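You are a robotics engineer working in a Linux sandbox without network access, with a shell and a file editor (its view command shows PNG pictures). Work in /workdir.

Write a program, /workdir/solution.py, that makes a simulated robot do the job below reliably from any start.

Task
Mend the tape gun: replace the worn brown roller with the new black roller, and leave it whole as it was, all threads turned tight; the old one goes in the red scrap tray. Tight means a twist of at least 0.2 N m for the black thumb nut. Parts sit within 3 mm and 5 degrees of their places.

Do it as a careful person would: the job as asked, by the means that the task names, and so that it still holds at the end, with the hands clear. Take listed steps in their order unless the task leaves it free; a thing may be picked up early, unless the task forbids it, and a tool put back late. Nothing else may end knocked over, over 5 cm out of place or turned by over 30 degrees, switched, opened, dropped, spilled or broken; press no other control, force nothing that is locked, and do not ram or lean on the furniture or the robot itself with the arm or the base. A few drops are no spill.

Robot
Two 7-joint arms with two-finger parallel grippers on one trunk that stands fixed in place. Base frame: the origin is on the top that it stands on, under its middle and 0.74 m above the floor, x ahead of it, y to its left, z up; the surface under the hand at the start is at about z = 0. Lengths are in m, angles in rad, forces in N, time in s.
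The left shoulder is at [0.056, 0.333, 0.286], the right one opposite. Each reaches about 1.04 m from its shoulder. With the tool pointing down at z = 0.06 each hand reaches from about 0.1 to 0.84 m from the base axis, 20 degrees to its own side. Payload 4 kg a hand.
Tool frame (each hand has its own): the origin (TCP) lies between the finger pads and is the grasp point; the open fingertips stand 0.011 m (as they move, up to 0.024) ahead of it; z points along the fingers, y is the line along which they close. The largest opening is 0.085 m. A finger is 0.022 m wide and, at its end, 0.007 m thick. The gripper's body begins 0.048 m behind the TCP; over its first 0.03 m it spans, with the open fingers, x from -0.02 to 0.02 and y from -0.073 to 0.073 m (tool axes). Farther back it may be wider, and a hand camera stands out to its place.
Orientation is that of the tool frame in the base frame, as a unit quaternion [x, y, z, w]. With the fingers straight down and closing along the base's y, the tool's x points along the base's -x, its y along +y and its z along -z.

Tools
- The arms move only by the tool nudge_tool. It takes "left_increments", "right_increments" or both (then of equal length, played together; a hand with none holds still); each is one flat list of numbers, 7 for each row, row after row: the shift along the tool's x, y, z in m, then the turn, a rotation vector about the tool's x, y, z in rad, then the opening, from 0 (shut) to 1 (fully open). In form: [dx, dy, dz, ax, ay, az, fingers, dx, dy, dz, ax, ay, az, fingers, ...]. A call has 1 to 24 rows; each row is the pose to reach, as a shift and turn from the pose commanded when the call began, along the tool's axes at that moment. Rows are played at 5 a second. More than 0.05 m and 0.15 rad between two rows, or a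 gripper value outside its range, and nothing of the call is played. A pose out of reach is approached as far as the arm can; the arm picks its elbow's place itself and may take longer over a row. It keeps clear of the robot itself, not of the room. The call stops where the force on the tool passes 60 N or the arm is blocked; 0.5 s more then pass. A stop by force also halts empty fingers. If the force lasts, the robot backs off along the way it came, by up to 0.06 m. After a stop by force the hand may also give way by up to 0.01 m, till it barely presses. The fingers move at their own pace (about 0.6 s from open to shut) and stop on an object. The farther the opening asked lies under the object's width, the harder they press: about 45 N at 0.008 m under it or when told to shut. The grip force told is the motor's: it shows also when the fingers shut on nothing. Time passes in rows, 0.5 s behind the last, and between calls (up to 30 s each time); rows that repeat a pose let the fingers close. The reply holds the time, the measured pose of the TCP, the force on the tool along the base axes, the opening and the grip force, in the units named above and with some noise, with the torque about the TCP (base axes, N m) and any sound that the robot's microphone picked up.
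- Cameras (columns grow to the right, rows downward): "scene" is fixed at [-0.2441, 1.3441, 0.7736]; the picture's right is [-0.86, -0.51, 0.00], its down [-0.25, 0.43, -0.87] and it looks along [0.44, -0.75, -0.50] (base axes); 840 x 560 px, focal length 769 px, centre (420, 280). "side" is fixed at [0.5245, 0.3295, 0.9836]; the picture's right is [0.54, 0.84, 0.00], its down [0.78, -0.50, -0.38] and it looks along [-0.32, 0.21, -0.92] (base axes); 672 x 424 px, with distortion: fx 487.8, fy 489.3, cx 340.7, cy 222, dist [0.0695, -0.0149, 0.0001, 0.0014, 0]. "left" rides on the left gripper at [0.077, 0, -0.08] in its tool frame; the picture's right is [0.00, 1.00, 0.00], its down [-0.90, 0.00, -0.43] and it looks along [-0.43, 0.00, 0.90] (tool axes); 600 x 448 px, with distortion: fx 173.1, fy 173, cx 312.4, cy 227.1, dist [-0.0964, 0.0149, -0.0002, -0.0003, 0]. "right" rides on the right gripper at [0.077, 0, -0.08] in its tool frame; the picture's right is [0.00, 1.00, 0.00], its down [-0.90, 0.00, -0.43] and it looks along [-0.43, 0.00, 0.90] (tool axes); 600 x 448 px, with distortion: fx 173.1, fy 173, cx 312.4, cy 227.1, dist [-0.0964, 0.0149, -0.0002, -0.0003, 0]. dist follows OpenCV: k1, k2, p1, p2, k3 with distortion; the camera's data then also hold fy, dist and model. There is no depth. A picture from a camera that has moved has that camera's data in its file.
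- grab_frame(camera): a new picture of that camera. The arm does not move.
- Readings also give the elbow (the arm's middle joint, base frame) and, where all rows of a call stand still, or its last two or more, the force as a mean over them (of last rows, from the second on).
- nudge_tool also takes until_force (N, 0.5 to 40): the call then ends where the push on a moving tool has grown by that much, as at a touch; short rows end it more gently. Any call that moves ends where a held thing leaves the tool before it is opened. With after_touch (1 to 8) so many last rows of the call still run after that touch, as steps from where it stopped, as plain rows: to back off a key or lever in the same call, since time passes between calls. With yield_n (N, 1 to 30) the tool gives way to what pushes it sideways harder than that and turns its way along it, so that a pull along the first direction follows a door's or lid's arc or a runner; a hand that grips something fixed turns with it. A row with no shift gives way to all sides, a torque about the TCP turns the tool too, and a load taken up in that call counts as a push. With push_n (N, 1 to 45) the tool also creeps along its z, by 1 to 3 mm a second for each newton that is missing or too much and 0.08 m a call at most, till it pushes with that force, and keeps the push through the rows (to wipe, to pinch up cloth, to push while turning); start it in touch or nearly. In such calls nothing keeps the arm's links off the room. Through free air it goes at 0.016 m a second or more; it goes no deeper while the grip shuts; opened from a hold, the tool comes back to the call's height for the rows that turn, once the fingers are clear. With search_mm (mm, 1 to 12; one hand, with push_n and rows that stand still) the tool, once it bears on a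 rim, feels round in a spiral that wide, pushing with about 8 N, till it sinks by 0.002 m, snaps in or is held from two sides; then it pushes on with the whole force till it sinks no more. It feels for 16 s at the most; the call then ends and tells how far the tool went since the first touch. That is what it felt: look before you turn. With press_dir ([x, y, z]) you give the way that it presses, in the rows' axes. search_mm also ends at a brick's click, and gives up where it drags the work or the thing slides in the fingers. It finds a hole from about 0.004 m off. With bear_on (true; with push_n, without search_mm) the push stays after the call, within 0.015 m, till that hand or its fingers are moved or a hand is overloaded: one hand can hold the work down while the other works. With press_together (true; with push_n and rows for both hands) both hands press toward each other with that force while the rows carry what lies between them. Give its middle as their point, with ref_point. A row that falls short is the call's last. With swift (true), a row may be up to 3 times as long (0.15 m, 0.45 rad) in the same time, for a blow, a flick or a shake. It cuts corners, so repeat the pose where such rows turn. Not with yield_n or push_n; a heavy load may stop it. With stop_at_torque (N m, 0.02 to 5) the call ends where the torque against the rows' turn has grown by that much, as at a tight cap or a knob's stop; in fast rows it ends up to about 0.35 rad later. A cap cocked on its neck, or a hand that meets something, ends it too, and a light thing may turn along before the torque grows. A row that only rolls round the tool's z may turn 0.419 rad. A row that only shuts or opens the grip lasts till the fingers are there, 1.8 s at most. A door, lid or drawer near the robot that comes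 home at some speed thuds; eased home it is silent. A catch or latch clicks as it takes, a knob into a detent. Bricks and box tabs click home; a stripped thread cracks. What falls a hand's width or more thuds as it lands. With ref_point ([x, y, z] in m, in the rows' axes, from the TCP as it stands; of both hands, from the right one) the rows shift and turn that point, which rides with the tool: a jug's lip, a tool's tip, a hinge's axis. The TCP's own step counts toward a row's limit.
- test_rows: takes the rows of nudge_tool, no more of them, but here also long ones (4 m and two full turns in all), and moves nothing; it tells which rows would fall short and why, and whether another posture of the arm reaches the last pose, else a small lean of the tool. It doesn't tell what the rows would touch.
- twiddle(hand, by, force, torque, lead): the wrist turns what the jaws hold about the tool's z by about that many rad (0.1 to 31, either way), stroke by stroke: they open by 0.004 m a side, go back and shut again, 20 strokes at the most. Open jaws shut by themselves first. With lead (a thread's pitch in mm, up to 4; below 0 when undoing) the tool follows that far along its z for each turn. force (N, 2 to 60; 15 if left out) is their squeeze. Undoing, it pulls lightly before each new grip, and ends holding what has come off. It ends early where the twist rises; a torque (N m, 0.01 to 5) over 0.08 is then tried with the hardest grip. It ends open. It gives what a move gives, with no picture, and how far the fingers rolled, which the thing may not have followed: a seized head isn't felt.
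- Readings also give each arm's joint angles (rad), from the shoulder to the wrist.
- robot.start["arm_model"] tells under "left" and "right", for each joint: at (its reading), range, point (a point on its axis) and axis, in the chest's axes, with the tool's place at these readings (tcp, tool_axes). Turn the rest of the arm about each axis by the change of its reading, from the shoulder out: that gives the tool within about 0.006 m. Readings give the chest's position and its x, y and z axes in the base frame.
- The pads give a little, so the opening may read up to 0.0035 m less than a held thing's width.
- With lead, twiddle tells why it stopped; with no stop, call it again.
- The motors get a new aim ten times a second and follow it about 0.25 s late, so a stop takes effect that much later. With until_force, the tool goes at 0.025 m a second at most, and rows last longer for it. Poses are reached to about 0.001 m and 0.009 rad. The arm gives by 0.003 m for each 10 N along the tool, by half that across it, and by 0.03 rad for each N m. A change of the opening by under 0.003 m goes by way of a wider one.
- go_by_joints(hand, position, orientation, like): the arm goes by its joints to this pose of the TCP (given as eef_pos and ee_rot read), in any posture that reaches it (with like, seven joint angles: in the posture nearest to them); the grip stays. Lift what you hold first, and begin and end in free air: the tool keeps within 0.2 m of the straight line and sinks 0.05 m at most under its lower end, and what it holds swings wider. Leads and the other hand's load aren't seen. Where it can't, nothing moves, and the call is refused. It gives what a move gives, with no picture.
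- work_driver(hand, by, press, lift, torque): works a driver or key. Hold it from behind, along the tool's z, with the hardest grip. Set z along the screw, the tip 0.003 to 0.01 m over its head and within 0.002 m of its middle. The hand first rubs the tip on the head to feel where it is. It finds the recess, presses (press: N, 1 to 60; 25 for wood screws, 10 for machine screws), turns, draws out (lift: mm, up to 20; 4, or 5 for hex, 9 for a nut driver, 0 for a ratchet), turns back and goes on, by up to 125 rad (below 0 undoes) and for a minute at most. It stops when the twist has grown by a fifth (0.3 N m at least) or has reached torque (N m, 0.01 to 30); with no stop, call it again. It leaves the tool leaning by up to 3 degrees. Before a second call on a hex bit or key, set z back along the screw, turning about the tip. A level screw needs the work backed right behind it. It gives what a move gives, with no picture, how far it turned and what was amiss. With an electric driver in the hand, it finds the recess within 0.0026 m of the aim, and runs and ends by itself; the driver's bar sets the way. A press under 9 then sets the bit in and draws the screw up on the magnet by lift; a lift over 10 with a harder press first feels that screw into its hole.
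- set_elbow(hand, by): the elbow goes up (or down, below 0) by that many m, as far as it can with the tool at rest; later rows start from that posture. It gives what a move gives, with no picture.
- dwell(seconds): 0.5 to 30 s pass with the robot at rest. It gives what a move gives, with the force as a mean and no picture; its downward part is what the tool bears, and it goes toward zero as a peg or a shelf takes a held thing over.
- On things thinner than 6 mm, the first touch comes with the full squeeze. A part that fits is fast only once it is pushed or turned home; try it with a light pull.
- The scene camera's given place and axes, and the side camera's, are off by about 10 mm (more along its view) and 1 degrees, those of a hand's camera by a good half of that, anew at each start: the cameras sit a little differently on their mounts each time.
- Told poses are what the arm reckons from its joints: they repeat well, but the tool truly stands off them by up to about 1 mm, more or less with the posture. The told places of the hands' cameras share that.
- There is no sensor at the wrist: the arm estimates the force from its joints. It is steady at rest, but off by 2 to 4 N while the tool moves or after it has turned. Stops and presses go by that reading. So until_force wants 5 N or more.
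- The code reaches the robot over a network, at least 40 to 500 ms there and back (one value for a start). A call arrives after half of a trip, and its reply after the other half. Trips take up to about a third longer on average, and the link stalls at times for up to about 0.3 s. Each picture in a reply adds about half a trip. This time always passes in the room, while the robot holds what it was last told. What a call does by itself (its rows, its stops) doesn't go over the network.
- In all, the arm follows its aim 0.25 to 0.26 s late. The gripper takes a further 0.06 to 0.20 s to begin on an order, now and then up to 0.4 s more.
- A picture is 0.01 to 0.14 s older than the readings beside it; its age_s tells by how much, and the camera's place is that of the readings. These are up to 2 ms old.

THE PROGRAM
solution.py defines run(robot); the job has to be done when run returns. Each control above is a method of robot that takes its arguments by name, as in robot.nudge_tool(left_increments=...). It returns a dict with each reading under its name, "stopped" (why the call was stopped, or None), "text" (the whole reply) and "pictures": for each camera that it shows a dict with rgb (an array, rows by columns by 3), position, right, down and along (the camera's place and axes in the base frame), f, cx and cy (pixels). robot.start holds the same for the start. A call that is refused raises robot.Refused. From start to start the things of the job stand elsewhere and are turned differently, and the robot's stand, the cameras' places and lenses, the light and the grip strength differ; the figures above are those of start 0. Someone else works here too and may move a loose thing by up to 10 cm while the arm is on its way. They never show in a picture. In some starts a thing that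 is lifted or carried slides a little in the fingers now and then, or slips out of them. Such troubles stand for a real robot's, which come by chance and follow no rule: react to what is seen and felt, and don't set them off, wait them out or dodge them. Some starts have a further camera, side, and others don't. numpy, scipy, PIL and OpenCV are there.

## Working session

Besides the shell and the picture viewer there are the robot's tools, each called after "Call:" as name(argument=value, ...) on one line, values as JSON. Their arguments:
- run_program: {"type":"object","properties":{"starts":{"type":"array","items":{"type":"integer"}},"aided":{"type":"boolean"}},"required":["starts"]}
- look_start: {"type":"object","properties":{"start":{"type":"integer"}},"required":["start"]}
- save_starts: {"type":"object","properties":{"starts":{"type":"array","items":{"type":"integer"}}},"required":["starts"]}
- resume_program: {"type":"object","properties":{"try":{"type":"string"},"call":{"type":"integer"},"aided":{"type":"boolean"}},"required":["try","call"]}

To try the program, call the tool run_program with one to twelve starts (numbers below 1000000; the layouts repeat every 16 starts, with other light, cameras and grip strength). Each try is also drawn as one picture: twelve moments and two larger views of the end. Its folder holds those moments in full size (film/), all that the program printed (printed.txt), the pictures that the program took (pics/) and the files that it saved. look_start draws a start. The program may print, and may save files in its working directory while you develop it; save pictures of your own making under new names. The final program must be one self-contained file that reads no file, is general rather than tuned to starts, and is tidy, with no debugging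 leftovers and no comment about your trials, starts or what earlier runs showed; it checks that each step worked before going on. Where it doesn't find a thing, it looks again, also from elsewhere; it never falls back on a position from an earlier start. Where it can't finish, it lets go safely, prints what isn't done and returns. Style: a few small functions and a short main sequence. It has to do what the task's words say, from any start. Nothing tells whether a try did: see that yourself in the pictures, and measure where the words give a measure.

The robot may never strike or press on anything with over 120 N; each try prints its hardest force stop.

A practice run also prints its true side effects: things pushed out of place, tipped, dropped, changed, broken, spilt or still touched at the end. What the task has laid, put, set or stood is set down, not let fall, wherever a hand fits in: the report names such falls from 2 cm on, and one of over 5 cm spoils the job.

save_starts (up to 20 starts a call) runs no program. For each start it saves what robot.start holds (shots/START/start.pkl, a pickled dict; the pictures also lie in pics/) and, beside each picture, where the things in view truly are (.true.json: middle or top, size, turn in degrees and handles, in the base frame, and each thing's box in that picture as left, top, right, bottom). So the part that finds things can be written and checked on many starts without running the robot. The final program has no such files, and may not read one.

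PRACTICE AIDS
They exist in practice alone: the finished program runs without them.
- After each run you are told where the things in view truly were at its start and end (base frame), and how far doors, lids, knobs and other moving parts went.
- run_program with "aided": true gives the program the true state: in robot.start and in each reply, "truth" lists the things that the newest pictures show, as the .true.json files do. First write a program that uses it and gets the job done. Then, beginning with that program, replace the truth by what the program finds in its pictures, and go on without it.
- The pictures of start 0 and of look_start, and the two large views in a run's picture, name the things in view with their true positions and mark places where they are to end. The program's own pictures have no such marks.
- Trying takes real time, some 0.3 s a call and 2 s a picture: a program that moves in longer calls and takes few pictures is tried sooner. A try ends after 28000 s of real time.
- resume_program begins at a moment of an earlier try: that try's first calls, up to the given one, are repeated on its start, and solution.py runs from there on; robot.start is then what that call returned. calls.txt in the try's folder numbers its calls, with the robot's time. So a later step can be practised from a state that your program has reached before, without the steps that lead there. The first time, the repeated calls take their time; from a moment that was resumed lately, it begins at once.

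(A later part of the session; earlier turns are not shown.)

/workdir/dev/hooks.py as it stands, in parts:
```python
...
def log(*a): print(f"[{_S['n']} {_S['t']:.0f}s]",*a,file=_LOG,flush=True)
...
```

```bash
cd /workdir; for s in 2 8 0; do echo == $s; sed -n '/STEP screw_on/,$p' runs/018_start$s/log.txt | grep -v "fit \|MOVED \(new\|blue\|orange side\|black\)" | cut -c1-130 | awk '/SPIN/{printf "%s ", $6; next} /PRESS/{p=$0; next} /TWIST/{print p, "|", $4,$5,$6; p=""; next} {if(p)print p; p=""; print}' | head -$([ $s = 2 ] && echo 75 || echo 38); done
```

```text
== 2
[357 666s] STEP screw_on thumb nut rt 1112
[367 680s]   TAKE  (140.6 -11.7 124.2) -44.5d tilt 0.1 err (-1.4 -0.7 -0.3) true -171d 0 tool (141.2 -11.2 150.6) h 46 lean 1 w 0.
[369 683s]   CARRY  (130.8 149.2 122.3) 5.7d tilt 0.2 err (-0.2 -1.8 -0.2) true -121d 1 tool (130.7 150.0 148.7) h 96 lean 0 w 0.0
[375 690s]   FEED True (130.4 148.5 66.4) 6.1d tilt 0.1 err (0.4 -1.5 -1.1) true -120d 1 tool (130.3 149.3 93.4) h 96 lean 0 w 0.0
[376 691s]   SLIDE_HOME True (130.1 149.0 64.3) 6.1d tilt 0.1 err (0.1 -1.0 -0.2) true -120d 0 tool (130.0 149.8 91.3) h 96 lean 0
5.17 4.88 4.42 3.81 3.48 2.90 2.42 1.88 1.36 [414 786s]   PRESS 0.0878 [1.1, -4.6, 13.7] -0.2 41.6 | 0.0884 0.14 -0.4
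[417 792s]   PRESS 0.0882 [0.5, -4.2, 14.2] -0.27 42.3 | 0.0878 -0.14 -0.0
[420 798s]   PRESS 0.0876 [0.5, -5.6, 14.3] 0.0 41.4 | 0.0883 0.05 0.5
[423 805s]   PRESS 0.0881 [1.0, -5.5, 16.3] -0.21 41.7 | 0.0881 -0.01 0.3
[426 811s]   PRESS 0.0878 [-0.6, -4.5, 15.2] -0.07 42.2 | 0.0883 0.1 0.1
[428 814s]   WRENCH (1,) 0 (129.6 150.0 60.4) 5.0d tilt 0.0 err (-0.4 -1.0 -0.1) true 15d 0
[430 821s]   PRESS 0.0884 [1.9, -5.4, 17.7] -0.12 41.7 | 0.0885 0.02 -0.1
[433 827s]   PRESS 0.0876 [-0.8, -4.8, 14.4] -0.05 42.0 | 0.0883 0.17 -0.2
[436 834s]   PRESS 0.0881 [0.9, -4.5, 14.3] -0.3 41.4 | 0.0886 -0.12 0.2
[439 840s]   PRESS 0.0884 [-0.5, -4.1, 13.7] -0.21 42.0 | 0.0881 -0.02 0.3
[442 847s]   PRESS 0.088 [-0.7, -4.5, 13.9] 0.0 42.1 | 0.0883 0.15 0.2
[444 849s]   WRENCH (1,) 0 (130.3 151.5 60.4) 4.5d tilt 0.0 err (-0.7 -0.5 -0.1) true -63d 0
[446 856s]   PRESS 0.0891 [1.1, -6.3, 17.7] -0.12 42.1 | 0.0889 0.13 -0.9
[449 863s]   PRESS 0.0887 [0.7, -5.7, 15.6] -0.12 42.0 | 0.0892 -0.12 0.3
[452 870s]   PRESS 0.0891 [-1.0, -5.5, 16.5] -0.13 41.8 | 0.0894 -0.1 0.4
[455 876s]   PRESS 0.0892 [-1.4, -4.0, 15.2] 0.08 42.0 | 0.0887 0.12 0.0
[458 883s]   PRESS 0.0887 [-0.7, -3.7, 16.0] -0.1 42.1 | 0.0893 -0.07 -0.1
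[460 885s]   WRENCH (1,) 0 (130.2 150.6 60.4) 4.7d tilt 0.0 err (-0.8 -0.4 0.9) true -152d 0
[462 892s]   PRESS 0.0884 [0.7, -4.4, 14.7] 0.02 42.1 | 0.0881 0.2 -0.5
[465 899s]   PRESS 0.0887 [0.5, -5.1, 16.6] -0.09 42.1 | 0.0886 -0.06 0.5
[468 906s]   PRESS 0.0883 [0.4, -5.9, 14.3] -0.29 41.5 | 0.0888 -0.01 0.0
[471 912s]   PRESS 0.0886 [0.4, -3.2, 12.8] -0.05 41.7 | 0.0889 0.25 0.5
[474 918s]   PRESS 0.0884 [-0.7, -5.0, 14.9] 0.04 41.7 | 0.0883 0.05 0.0
[476 921s]   WRENCH (1,) 0 (130.7 151.3 60.4) 4.3d tilt 0.0 err (-0.3 -0.7 0.9) true 118d 0
[478 928s]   PRESS 0.0892 [0.9, -3.7, 15.9] 0.02 41.8 | 0.089 0.08 -0.9
[481 934s]   PRESS 0.0889 [1.2, -7.0, 16.2] -0.08 42.4 | 0.0892 0.02 0.3
[484 941s]   PRESS 0.0889 [-0.9, -4.2, 14.0] -0.26 42.4 | 0.0887 -0.23 0.2
[487 947s]   PRESS 0.0884 [-1.5, -3.8, 14.3] -0.05 42.0 | 0.0896 0.06 0.2
[490 954s]   PRESS 0.0892 [-2.0, -6.4, 18.6] -0.16 41.6 | 0.0891 0.13 0.2
[492 956s]   WRENCH (1,) 0 (129.8 151.8 60.4) 4.4d tilt 0.0 err (-0.2 -1.2 0.9) true 27d 0
[494 963s]   PRESS 0.0893 [-0.3, -6.9, 20.4] 0.08 41.6 | 0.0886 0.15 -0.7
[497 970s]   PRESS 0.0884 [-0.3, -5.3, 14.3] -0.41 41.3 | 0.0893 -0.14 0.2
[500 976s]   PRESS 0.0886 [-0.8, -5.2, 17.9] -0.19 41.4 | 0.0883 0.09 0.5
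[503 983s]   PRESS 0.0883 [-1.2, -4.0, 14.8] -0.14 41.9 | 0.0889 -0.03 0.1
[506 989s]   PRESS 0.0886 [-0.9, -5.8, 18.1] -0.03 41.5 | 0.0887 0.11 -0.2
[508 992s]   WRENCH (1,) 0 (130.2 151.1 60.4) 4.5d tilt 0.0 err (-0.8 -0.9 0.9) true -62d 0
[510 999s]   PRESS 0.0887 [1.1, -5.6, 14.7] -0.3 42.0 | 0.0885 -0.14 -0.7
[513 1005s]   PRESS 0.0884 [0.2, -6.6, 16.3] -0.08 42.2 | 0.0895 0.02 0.3
[516 1012s]   PRESS 0.089 [-0.6, -5.6, 18.8] -0.3 42.0 | 0.0888 -0.14 0.1
[519 1018s]   PRESS 0.0887 [-1.9, -4.0, 14.3] 0.01 41.9 | 0.0883 0.16 0.5
[522 1025s]   PRESS 0.0893 [-1.8, -2.9, 18.4] 0.08 42.0 | 0.0889 0.18 0.3
[524 1027s]   WRENCH (1,) 0 (129.5 152.1 60.4) 3.9d tilt 0.0 err (-0.5 -0.9 1.9) true -151d 0
[526 1034s]    MOVED orange tape gun [0.169, 0.073, 0.036] -11.0 0 by 26
[526 1034s]   PRESS 0.0889 [-0.5, -2.8, 16.4] 0.03 41.7 | 0.0891 0.15 15.2
[528 1037s]   WRENCH (1,) 0.15 (139.4 148.9 60.4) -11.3d tilt 0.0 err (11.4 -1.1 1.9) true -168d 0
[529 1038s]    MOVED orange tape gun [0.175, 0.067, 0.036] -12.0 0 by 7
[530 1042s]    MOVED orange tape gun [0.155, 0.065, 0.036] -27.0 0 by 20
[530 1042s]   PRESS 0.0885 [-1.7, -1.7, 18.3] -0.2 42.0
[538 1052s] !! screw_on: the tape gun was not seen where it had been
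[548 1070s]    MOVED orange tape gun [0.132, 0.063, 0.036] -42.0 0 by 24
[548 1070s]   PRESS 0.0883 [-2.6, 0.8, 14.0] 0.2 41.5
[556 1080s] !! screw_on: the tape gun was not seen where it had been
[566 1098s]    MOVED orange tape gun [0.12, 0.065, 0.036] -50.0 0 by 13
[566 1098s]   PRESS 0.0886 [-2.3, 1.9, 15.2] 0.43 41.5 | 0.0891 0.52 8.3
[568 1101s]   WRENCH (1,) 0.52 (139.7 149.6 58.5) -50.5d tilt 0.0 err (-1.3 -1.4 -0.0) true 144d 0
[568 1101s] STEP screw_on thumb nut rt 1994
[578 1114s]   TAKE  (292.0 27.9 123.6) -38.9d tilt 0.2 err (-1.0 -1.1 -0.9) true 119d 2 tool (292.6 28.5 150.1) h 51 lean 0 w 0.02
[580 1117s]   CARRY  (74.5 95.8 122.8) -50.0d tilt 0.2 err (-0.5 -1.2 -0.7) true 107d 2 tool (75.1 96.4 149.3) h 40 lean 0 w 0.024
[586 1124s]   FEED True (75.1 96.6 66.3) -50.6d tilt 0.1 err (-1.9 -1.4 -1.2) true 107d 3 tool (76.6 97.8 93.4) h 39 lean -1 w 0.0
[587 1125s]   SLIDE_HOME True (75.2 97.1 64.4) -50.5d tilt 0.2 err (-0.8 -0.9 -0.1) true 107d 0 tool (76.7 98.2 91.5) h 40 lean -1
6.53 6.32 5.92 5.34 4.51 4.38 3.80 3.60 3.00 2.10 2.03 1.57 [634 1243s]   PRESS 0.0886 [-1.5, -4.1, 15.1] -0.27 41.8 | 0.0887 -0.1 -0.3
[637 1250s]   PRESS 0.088 [1.5, -5.3, 16.4] -0.1 41.0 | 0.0893 0.07 -0.1
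[640 1256s]   PRESS 0.0891 [-0.3, -4.9, 18.1] -0.03 42.1 | 0.0889 0.14 0.0
[643 1263s]   PRESS 0.0885 [-0.7, -5.2, 18.3] -0.18 41.4 | 0.0885 -0.05 0.4
[646 1270s]   PRESS 0.0892 [-0.9, -5.2, 19.1] 0.04 41.6 | 0.0889 0.42 0.1
[648 1272s]   WRENCH (1,) 0 (75.2 96.8 60.6) -50.7d tilt 0.0 err (-0.8 -1.2 2.1) true 64d 0
[650 1279s]   PRESS 0.0869 [1.3, -2.2, 13.5] 0.28 41.7 | 0.0889 0.37 0.5
[653 1286s]   PRESS 0.0867 [2.2, -2.2, 14.0] -0.03 41.8 | 0.089 0.18 -0.9
[656 1292s]   PRESS 0.0872 [2.9, -4.3, 15.0] 0.47 41.7 | 0.0892 0.54 -0.1
[658 1295s]   WRENCH (1,) 0.54 (73.6 95.0 60.6) -50.2d tilt 0.0 err (-0.4 -1.0 2.1) true 58d 0
== 8
[375 630s] STEP screw_on thumb nut rt 1097
[385 642s]   TAKE  (227.4 188.3 123.6) -41.3d tilt 0.2 err (-1.6 -0.7 0.1) true -175d 2 tool (227.2 188.1 149.9) h 49 lean 0 w 0.0
[387 644s]   CARRY  (219.1 352.1 123.0) 5.0d tilt 0.4 err (-1.0 -0.8 -0.5) true -129d 2 tool (219.0 351.9 149.3) h 95 lean -0 w 0.
[394 668s]    call {'push_n': 8, 'search_mm': 3} (221.5 348.0 90.1) F [2.3, 0.2, 7.2] T -0.02 w 0.026 37.6  ['the right tool went 
[394 668s]   FEED True (221.6 348.5 62.9) 4.8d tilt 0.6 err (-0.5 -1.5 -1.6) true -129d 0 tool (221.5 348.0 90.1) h 95 lean 2 w 0.
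[395 669s]   SLIDE_HOME True (221.6 348.5 62.9) 4.8d tilt 0.6 err (-0.5 -1.5 -1.6) true -129d 0 tool (221.5 348.0 90.1) h 95 lean 
5.59 5.11 4.77 3.92 3.33 3.12 2.74 1.93 1.59 [433 764s]   PRESS 0.0892 [-0.7, -2.7, 9.4] 0.12 37.5 | 0.0891 0.12 0.7
[436 770s]   PRESS 0.0887 [-0.7, -3.1, 10.5] 0.03 38.0 | 0.0884 0.09 0.6
[439 776s]   PRESS 0.0883 [-1.1, -4.0, 8.2] 0.02 37.5 | 0.0889 0.03 -0.1
[442 782s]   PRESS 0.0884 [-2.6, -4.9, 9.3] 0.02 37.9 | 0.0887 0.13 0.2
[445 788s]   PRESS 0.0884 [-1.5, -1.0, 8.7] -0.08 37.6 | 0.0887 -0.09 0.3
[447 790s]   WRENCH (1,) 0 (221.7 352.5 60.6) 3.1d tilt 0.0 err (-1.3 -0.5 0.1) true -17d 0
[449 796s]   PRESS 0.0887 [-0.1, -2.8, 9.6] 0.02 38.3 | 0.089 -0.04 -0.6
[452 802s]   PRESS 0.089 [-1.6, -5.1, 11.6] 0.06 38.3 | 0.0887 0.15 0.4
[455 808s]   PRESS 0.0885 [-2.2, -3.3, 8.5] 0.07 38.4 | 0.0882 0.05 0.1
[458 814s]   PRESS 0.0885 [-2.6, -4.4, 8.6] 0.01 37.9 | 0.089 -0.04 0.1
[461 820s]   PRESS 0.0887 [-1.8, -5.7, 11.1] 0.12 37.7 | 0.0887 0.26 0.2
[463 822s]   WRENCH (1,) 0 (221.5 352.6 60.6) 2.8d tilt 0.0 err (-1.5 -0.4 0.1) true -109d 0
[465 829s]   PRESS 0.0888 [-0.4, -4.1, 9.0] 0.03 37.7 | 0.0892 -0.01 -0.9
[468 835s]   PRESS 0.089 [0.3, -4.3, 9.5] 0.04 38.0 | 0.0894 0.09 0.4
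[471 841s]   PRESS 0.0889 [-2.4, -3.0, 9.4] -0.03 37.9 | 0.0885 -0.09 0.3
[474 847s]   PRESS 0.0885 [-3.6, -4.6, 9.0] 0.05 37.9 | 0.0888 0.08 0.2
[477 853s]   PRESS 0.0886 [-3.9, -4.6, 9.1] 0.05 38.0 | 0.089 0.05 -0.2
[479 856s]   WRENCH (1,) 0 (220.9 352.5 60.6) 2.9d tilt 0.0 err (-1.1 -0.5 1.1) true 162d 0
[481 862s]   PRESS 0.0895 [-1.2, -4.1, 10.2] 0.01 37.9 | 0.0884 -0.04 -0.4
[484 868s]   PRESS 0.0882 [-3.2, -3.6, 9.7] 0.05 37.3 | 0.0888 0.03 0.1
[487 874s]   PRESS 0.0885 [-1.7, -4.6, 9.3] 0.17 37.6 | 0.0886 0.1 0.5
[490 880s]   PRESS 0.0885 [-2.7, -4.1, 8.6] 0.06 37.5 | 0.0888 0.06 -0.1
[493 886s]   PRESS 0.0888 [-2.2, -2.3, 9.7] 0.13 38.0 | 0.0884 0.09 0.1
[495 888s]   WRENCH (1,) 0 (221.9 351.6 60.6) 2.8d tilt 0.0 err (-1.1 -0.4 1.1) true 71d 0
[497 895s]   PRESS 0.0891 [-1.2, -2.7, 9.0] 0.01 37.8 | 0.0892 -0.07 -0.7
[500 901s]   PRESS 0.0891 [-0.4, -4.3, 8.1] 0.11 37.7 | 0.0891 0.16 0.6
[503 907s]   PRESS 0.089 [-0.8, -3.9, 8.1] -0.09 38.0 | 0.0893 -0.08 0.2
[506 913s]   PRESS 0.089 [-2.9, -3.1, 9.0] -0.02 37.4 | 0.0891 0.0 0.2
[509 919s]   PRESS 0.0892 [-2.4, -5.3, 10.5] 0.0 38.1 | 0.0895 -0.07 -0.0
[511 921s]   WRENCH (1,) 0 (221.8 352.5 60.6) 2.5d tilt 0.0 err (-1.2 -0.5 1.1) true -18d 0
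[513 928s]   PRESS 0.0887 [-2.0, -3.8, 10.1] -0.06 37.6 | 0.0884 -0.07 -1.1
[516 934s]   PRESS 0.0884 [-1.1, -3.2, 10.7] -0.05 37.6 | 0.0886 0.01 0.7
== 0
[375 662s] STEP screw_on thumb nut rt 1146
[385 674s]   TAKE  (116.6 588.1 123.5) 8.7d tilt 0.1 err (-0.4 -0.9 -0.0) true 31d 1 tool (116.5 587.9 149.9) h 54 lean 0 w 0.024 
[387 676s]   CARRY  (232.6 570.4 123.7) -35.8d tilt 0.2 err (-0.4 -0.6 0.2) true -13d 1 tool (232.4 570.4 150.1) h 9 lean -0 w 0.0
[393 683s]   FEED True (231.5 569.3 66.8) -35.6d tilt 0.2 err (-1.5 -0.7 0.3) true -13d 2 tool (232.5 569.5 93.0) h 9 lean -1 w 0.
[394 684s]    call {'until_force': 6} (232.5 569.7 91.3) F [0.1, 0.6, 0.3] T 0.04 w 0.024 36.6 STOP 
[394 684s]   SLIDE_HOME True (231.5 569.5 65.1) -35.6d tilt 0.1 err (-1.5 -0.5 0.6) true -13d 0 tool (232.5 569.7 91.3) h 9 lean -
5.83 5.29 4.91 4.18 3.87 3.54 3.03 2.28 1.93 1.28 [435 783s]   PRESS 0.0881 [-1.9, -1.5, 22.9] 0.02 44.8 | 0.0888 0.03 -0.6
[438 789s]   PRESS 0.0882 [-3.5, -2.7, 24.1] 0.01 44.9 | 0.0887 0.03 0.1
[441 795s]   PRESS 0.0882 [-3.6, -3.6, 27.2] 0.09 44.5 | 0.089 0.03 0.1
[444 801s]   PRESS 0.0885 [-2.9, -1.3, 21.7] 0.01 44.7 | 0.0883 0.03 0.0
[447 808s]   PRESS 0.0885 [-3.1, -2.1, 20.9] 0.09 44.6 | 0.0883 0.02 0.0
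[449 810s]   WRENCH (1,) 0 (233.2 569.2 60.3) 1.8d tilt 0.0 err (0.2 0.2 0.8) true -21d 0
[451 817s]   PRESS 0.0888 [-2.9, -0.8, 23.7] 0.14 45.0 | 0.0896 0.0 0.0
[454 823s]   PRESS 0.0886 [-1.6, -2.5, 25.0] 0.02 44.7 | 0.089 0.05 0.2
[457 829s]   PRESS 0.0882 [-3.3, -1.8, 26.4] 0.06 44.9 | 0.0893 -0.02 0.1
[460 835s]   PRESS 0.0888 [-1.6, -1.7, 24.8] -0.05 44.5 | 0.0896 0.03 -0.0
[463 841s]   PRESS 0.089 [-1.3, -0.9, 21.5] 0.19 44.9 | 0.0892 0.07 -0.0
[465 844s]   WRENCH (1,) 0 (234.3 570.3 60.3) 1.5d tilt 0.0 err (0.3 0.3 0.8) true -111d 0
[467 850s]   PRESS 0.0884 [-0.6, -0.7, 21.7] -0.04 44.7 | 0.0893 0.05 -0.5
[470 856s]   PRESS 0.0884 [-2.9, -2.5, 24.3] -0.05 44.3 | 0.0895 -0.1 0.1
[473 863s]   PRESS 0.0884 [-2.6, -0.7, 20.9] 0.06 45.2 | 0.0886 -0.06 0.1
[476 869s]   PRESS 0.0881 [-2.5, -0.1, 24.9] 0.12 44.9 | 0.0891 -0.01 0.1
[479 875s]   PRESS 0.0885 [-2.4, -2.5, 23.3] 0.03 44.7 | 0.0884 -0.06 -0.2
[481 877s]   WRENCH (1,) 0 (234.2 569.1 60.3) 1.9d tilt 0.0 err (0.2 0.1 0.8) true 159d 0
[483 884s]   PRESS 0.0886 [-3.3, -2.1, 22.8] -0.05 44.9 | 0.0894 -0.06 -0.2
[486 890s]   PRESS 0.0887 [-1.1, -0.8, 21.4] 0.01 45.0 | 0.0894 0.01 0.0
[489 897s]   PRESS 0.0887 [-0.2, -2.0, 22.3] 0.03 44.9 | 0.089 0.02 0.3
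[492 903s]   PRESS 0.0884 [-0.4, -0.7, 18.4] 0.06 45.1 | 0.0895 -0.01 -0.1
[495 909s]   PRESS 0.089 [-1.0, -1.5, 23.7] 0.05 44.7 | 0.0894 0.07 0.1
[497 912s]   WRENCH (1,) 0 (234.4 569.3 60.3) 1.8d tilt 0.0 err (0.4 0.3 0.8) true 69d 0
[499 918s]   PRESS 0.0884 [-2.3, -2.2, 23.6] 0.0 44.6 | 0.0885 0.02 -0.3
[502 924s]   PRESS 0.088 [-2.1, -3.0, 23.2] 0.05 44.6 | 0.0889 0.05 -0.1
[505 931s]   PRESS 0.0882 [-2.2, -3.1, 23.2] 0.13 45.1 | 0.0886 0.12 0.2
[508 937s]   PRESS 0.0881 [-2.8, 0.2, 22.7] 0.07 44.7 | 0.0885 0.03 -0.1
[511 943s]   PRESS 0.0879 [-3.1, -0.1, 20.9] 0.09 45.1 | 0.0886 0.03 0.1
[513 945s]   WRENCH (1,) 0 (234.0 569.3 60.3) 2.1d tilt 0.0 err (-0.0 0.3 1.8) true -20d 0
[515 952s]   PRESS 0.0888 [0.1, 0.3, 21.1] 0.11 44.6 | 0.0887 0.08 -0.0
[518 958s]   PRESS 0.0882 [-1.0, -1.4, 24.0] 0.15 45.2 | 0.0884 0.13 0.4
```

```bash
cd /workdir && cat > dev/lg.sh <<'E'
# usage: lg.sh run_start from to  : compact log
n=$(printf %03d ${1%_*}); sed -n "/$2/,/$3/p" runs/${n}_start${1#*_}/log.txt | grep -v "fit tape gun xyc [01].[09]\|MOVED \(new\|blue\|orange side\|black\|worn\).*by [0-9]$" | sed -E 's/\([-0-9. ]*\) (-?[0-9.]+d)/\1/; s/tilt 0.0 //; s/ +/ /g' | cut -c1-${W:-170}
E
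sh dev/lg.sh 18_0 "STEP set_aside side" "STEP screw_on"; sed -n '/^.518 /,$p' runs/018_start0/log.txt | grep "PRESS\|MOVED orange tape" | cut -c1-90
```

```text
[221 454s] STEP set_aside side cover rt 858
[234 470s] p74 fit tape gun xyzabc 0.98 10.0d tilt 0.8 err (0.1 -0.1 0.6) true 10d 0 
[236 472s] TAKE 10.1d tilt 0.1 err (-0.1 0.0 -0.2) true 10d 0 tool (242.6 526.3 150.4) h 100 lean 0 w 0.0079 g 44.8
[238 475s] CARRY 10.4d tilt 0.2 err (0.0 0.7 -0.3) true 10d 0 tool (103.7 679.0 149.3) h 100 lean -0 w 0.0079 g 44.8
[239 475s] p75 fit side cover xzb 0.95 10.4d tilt 0.5 err (0.2 -0.4 -1.2) true 10d 0 
[242 483s] call {'until_force': 5} (103.1 679.6 31.5) F [-0.2, -1.2, -0.6] T -0.04 w 0.0079 44.4 STOP 
[245 486s] p76 fit side cover xyc 0.95 10.1d err (0.2 -0.7 0.0) true 10d 0 
[245 486s] STEP set_aside blue guard rt 902
[258 502s] p80 fit tape gun xyzabc 1.00 10.0d tilt 0.5 err (-0.7 -0.1 0.5) true 10d 0 
[260 506s] TAKE 10.2d tilt 0.3 err (-0.7 -0.8 -0.3) true 10d 0 tool (227.2 521.1 148.8) h 10 lean 0 w 0.0401 g 45.0
[262 509s] CARRY 10.1d tilt 0.5 err (-1.1 -0.6 -0.3) true 10d 1 tool (446.1 651.9 149.7) h 10 lean -0 w 0.0401 g 44.4
[263 509s] p81 fit blue guard xzb 0.94 10.1d tilt 1.5 err (0.1 -0.4 1.4) true 10d 1 
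[266 515s] call {'until_force': 5} (444.4 651.0 64.1) F [0.2, 1.1, 1.3] T -0.02 w 0.0401 44.1 STOP 
[269 518s] p82 fit blue guard xyc 0.90 10.0d err (-0.4 0.0 0.2) true 11d 0 
[269 518s] STEP scrap worn roller rt 951
[276 525s] p84 fit red scrap tray xyc 1.00 78.2d 
[276 525s] p84 fit red scrap tray xyc 1.00 78.2d 
[286 538s] p87 fit tape gun xyzabc 0.97 10.0d tilt 1.0 err (0.7 -0.3 0.4) true 10d 0 
[288 543s] TAKE 10.3d tilt 0.4 err (-0.5 -0.6 -0.1) true 12d 0 tool (219.1 517.3 148.9) h 130 lean 12 w 0.0281 g 43.9
[290 547s] CARRY -27.0d tilt 0.3 err (-1.0 -0.4 0.3) true -25d 1 tool (256.2 264.9 151.3) h 93 lean 12 w 0.0281 g 43.5
[291 547s] p88 fit worn roller xzb 0.96 -27.0d tilt 0.3 err (-1.0 -1.2 -1.1) true -25d 1 
[291 547s] p88 fit red scrap tray xyc 1.00 78.0d err (-1.2 0.8 0.0) true -102d 0 
[294 554s] call {'until_force': 5} (255.4 267.8 53.0) F [0.9, 0.6, -2.2] T 0.11 w 0.0281 44.1 STOP 
[297 557s] p89 fit worn roller xy 0.70 -27.0d err (-1.0 -0.8 -4.0) true -25d 0 
[297 557s] STEP put_on new roller rt 1006
[304 564s] p91 fit new roller xy 0.28 0.0d err (-185.0 292.6 0.0) true -38d 0 
[304 564s] p91 fit new roller xy 1.00 0.0d err (0.2 0.4 0.0) true -38d 0 
[307 568s] p92 fit new roller xy 1.00 0.0d err (-0.1 -0.3 0.0) true -38d 0 
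[309 570s] p93 fit new roller xy 1.00 0.0d err (-0.3 -0.2 0.0) true -38d 0 
[313 577s] TAKE 0.1d err (0.1 -0.4 -0.6) true -39d 1 tool (383.8 752.4 148.4) h 30 lean -0 w 0.0276 g 44.2
[315 580s] CARRY 40.0d tilt 0.3 err (-0.2 -0.9 -0.5) true 1d 1 tool (217.7 520.6 150.5) h 70 lean 0 w 0.0276 g 44.1
[316 580s] p94 fit new roller xzb 0.94 40.0d tilt 0.9 err (-0.5 -2.0 -1.5) true 1d 1 
[318 582s] p95 fit new roller xzb 1.00 39.6d tilt 0.1 err (-0.9 -1.6 -1.9) true 1d 1 
[321 586s] call {'until_force': 5} (218.3 522.7 110.4) F [-0.3, -0.1, 1.0] T 0.03 w 0.0276 44.3 STOP 
[322 597s] call {'push_n': 8, 'search_mm': 3} (215.1 519.1 54.4) F [1.1, -0.3, -0.7] T -0.09 w 0.0276 44.6 STOP ['the left tool went since the first touch: [-0.0034, -0.0
[322 597s] FEED True 39.6d tilt 0.6 err (-0.4 -1.4 -1.6) true 1d 1 tool (215.1 519.1 54.4) h 70 lean -1 w 0.0276 g 44.6
[323 597s] p96 fit new roller xzb 1.00 39.6d tilt 0.7 err (-0.4 -1.4 -1.3) true 1d 1 
[323 597s] p96 fit tape gun xyc 0.82 9.6d err (0.5 0.2 0.0) true 10d 0 
[324 599s] SLIDE_HOME True 39.8d tilt 0.7 err (-0.4 -1.3 -1.3) true 1d 1 tool (215.1 519.1 54.4) h 70 lean -0 w 0.0276 g 43.9
[327 602s] p97 fit new roller xyz 1.00 9.7d err (-0.1 1.4 1.1) true 1d 0 
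[327 602s] STEP put_on blue guard rt 1070
[331 607s] p98 fit blue guard xyc 0.91 9.9d err (-0.6 1.1 0.2) true 11d 0 
[333 608s] p99 fit blue guard xyc 0.86 9.7d err (-0.8 0.4 0.2) true 11d 0 
[337 614s] TAKE 9.8d tilt 0.2 err (-0.5 -0.1 -0.8) true 10d 0 tool (445.0 651.8 149.7) h 10 lean -0 w 0.0401 g 44.0
[339 618s] CARRY 10.0d tilt 0.2 err (-1.0 -0.8 -0.7) true 11d 0 tool (226.6 522.9 149.8) h 10 lean -0 w 0.0401 g 44.1
[340 618s] p100 fit blue guard xzb 0.92 10.0d tilt 1.1 err (-0.3 -0.7 1.0) true 11d 0 
[342 620s] p101 fit blue guard xzb 0.85 9.9d tilt 0.3 err (0.2 -0.1 0.7) true 11d 1 
[345 623s] FEED True 9.9d tilt 0.3 err (0.3 -0.3 0.5) true 11d 1 tool (223.4 522.2 129.3) h 10 lean 1 w 0.0401 g 43.9
[346 623s] p102 fit blue guard xzb 0.91 9.9d tilt 0.4 err (0.5 -0.2 0.8) true 11d 1 
[347 626s] call {'until_force': 6} (223.9 522.7 118.9) F [0.6, -0.5, 1.7] T -0.03 w 0.0401 44.1 STOP 
[348 626s] p103 fit blue guard xzb 0.92 9.9d tilt 0.3 err (-0.1 0.3 1.1) true 11d 1 
[349 631s] call {'until_force': 10} (223.7 522.3 67.9) F [-1.9, -1.9, -0.3] T -0.11 w 0.0401 43.9 STOP 
[349 631s] SLIDE_HOME True 9.9d tilt 0.4 err (0.4 0.7 1.1) true 10d 1 tool (223.7 522.3 67.9) h 10 lean 0 w 0.0401 g 43.9
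[352 635s] p104 fit blue guard xyz 0.87 9.7d err (-1.2 0.5 -0.3) true 10d 0 
[352 635s] STEP put_on side cover rt 1113
[356 640s] p105 fit side cover xyc 1.00 10.0d err (0.2 -0.0 0.0) true 10d 0 
[358 642s] p106 fit side cover xyc 0.96 10.0d err (0.1 -0.2 0.0) true 10d 0 
[362 648s] TAKE 10.1d tilt 0.4 err (0.3 -0.9 -0.6) true 10d 0 tool (101.3 678.2 150.2) h 100 lean 0 w 0.0079 g 45.4
[364 651s] CARRY 9.7d tilt 0.4 err (-0.2 -0.3 -0.4) true 10d 0 tool (237.7 527.6 149.4) h 100 lean 0 w 0.0079 g 45.0
[365 651s] p107 fit side cover xzb 0.92 9.7d tilt 0.3 err (-0.2 -0.5 -0.8) true 10d 0 
[367 653s] p108 fit side cover xzb 0.89 9.7d tilt 0.3 err (0.2 -0.5 -0.8) true 10d 1 
[370 657s] FEED True 9.7d tilt 0.1 err (-0.3 0.1 -0.1) true 10d 1 tool (239.5 528.0 98.1) h 100 lean 0 w 0.0079 g 44.7
[371 657s] p109 fit side cover xzb 1.00 9.7d tilt 0.5 err (-0.4 0.4 -0.3) true 10d 1 
[372 660s] call {'until_force': 6} (239.4 527.5 86.0) F [0.0, 0.4, 1.9] T -0.01 w 0.0079 44.7 STOP 
[372 660s] SLIDE_HOME True 9.7d tilt 0.6 err (0.6 -0.1 -0.4) true 10d 0 tool (239.4 527.5 86.0) h 100 lean 0 w 0.0079 g 44.7
[375 662s] p110 fit side cover xyz 0.93 9.5d err (0.7 0.3 0.6) true 10d 1 
[375 662s] STEP screw_on thumb nut rt 1146
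[518 958s]   PRESS 0.0882 [-1.0, -1.4, 24.0] 0.15 45.2
[521 964s]    MOVED orange tape gun [0.275, 0.488, 0.036] -11.0 0 by 20
[521 964s]   PRESS 0.0881 [-1.7, -3.0, 24.7] 0.35 45.0
[539 991s]    MOVED orange tape gun [0.257, 0.481, 0.036] -24.0 0 by 18
[539 991s]   PRESS 0.0874 [-0.5, -0.9, 18.9] 0.14 44.6
[542 994s]    MOVED orange tape gun [0.264, 0.474, 0.036] -26.0 0 by 10
[543 998s]    MOVED orange tape gun [0.239, 0.476, 0.036] -45.0 0 by 25
[543 998s]   PRESS 0.0882 [-2.9, 0.0, 20.6] 0.35 44.6
[561 1024s]    MOVED orange tape gun [0.213, 0.483, 0.036] -62.0 0 by 28
[561 1024s]   PRESS 0.0881 [-2.1, -2.8, 20.8] 0.3 44.2
[579 1051s]    MOVED orange tape gun [0.19, 0.499, 0.036] -80.0 0 by 29
[579 1051s]   PRESS 0.0887 [-1.8, -1.2, 20.1] 0.24 44.9
[597 1079s]    MOVED orange tape gun [0.172, 0.521, 0.036] -98.0 0 by 28
[597 1079s]   PRESS 0.0877 [-1.9, 2.9, 19.0] 0.43 44.9
[615 1108s]    MOVED orange tape gun [0.162, 0.549, 0.036] -117.0 0 by 30
[615 1108s]   PRESS 0.0883 [-1.7, 3.1, 21.3] 0.28 44.8
```

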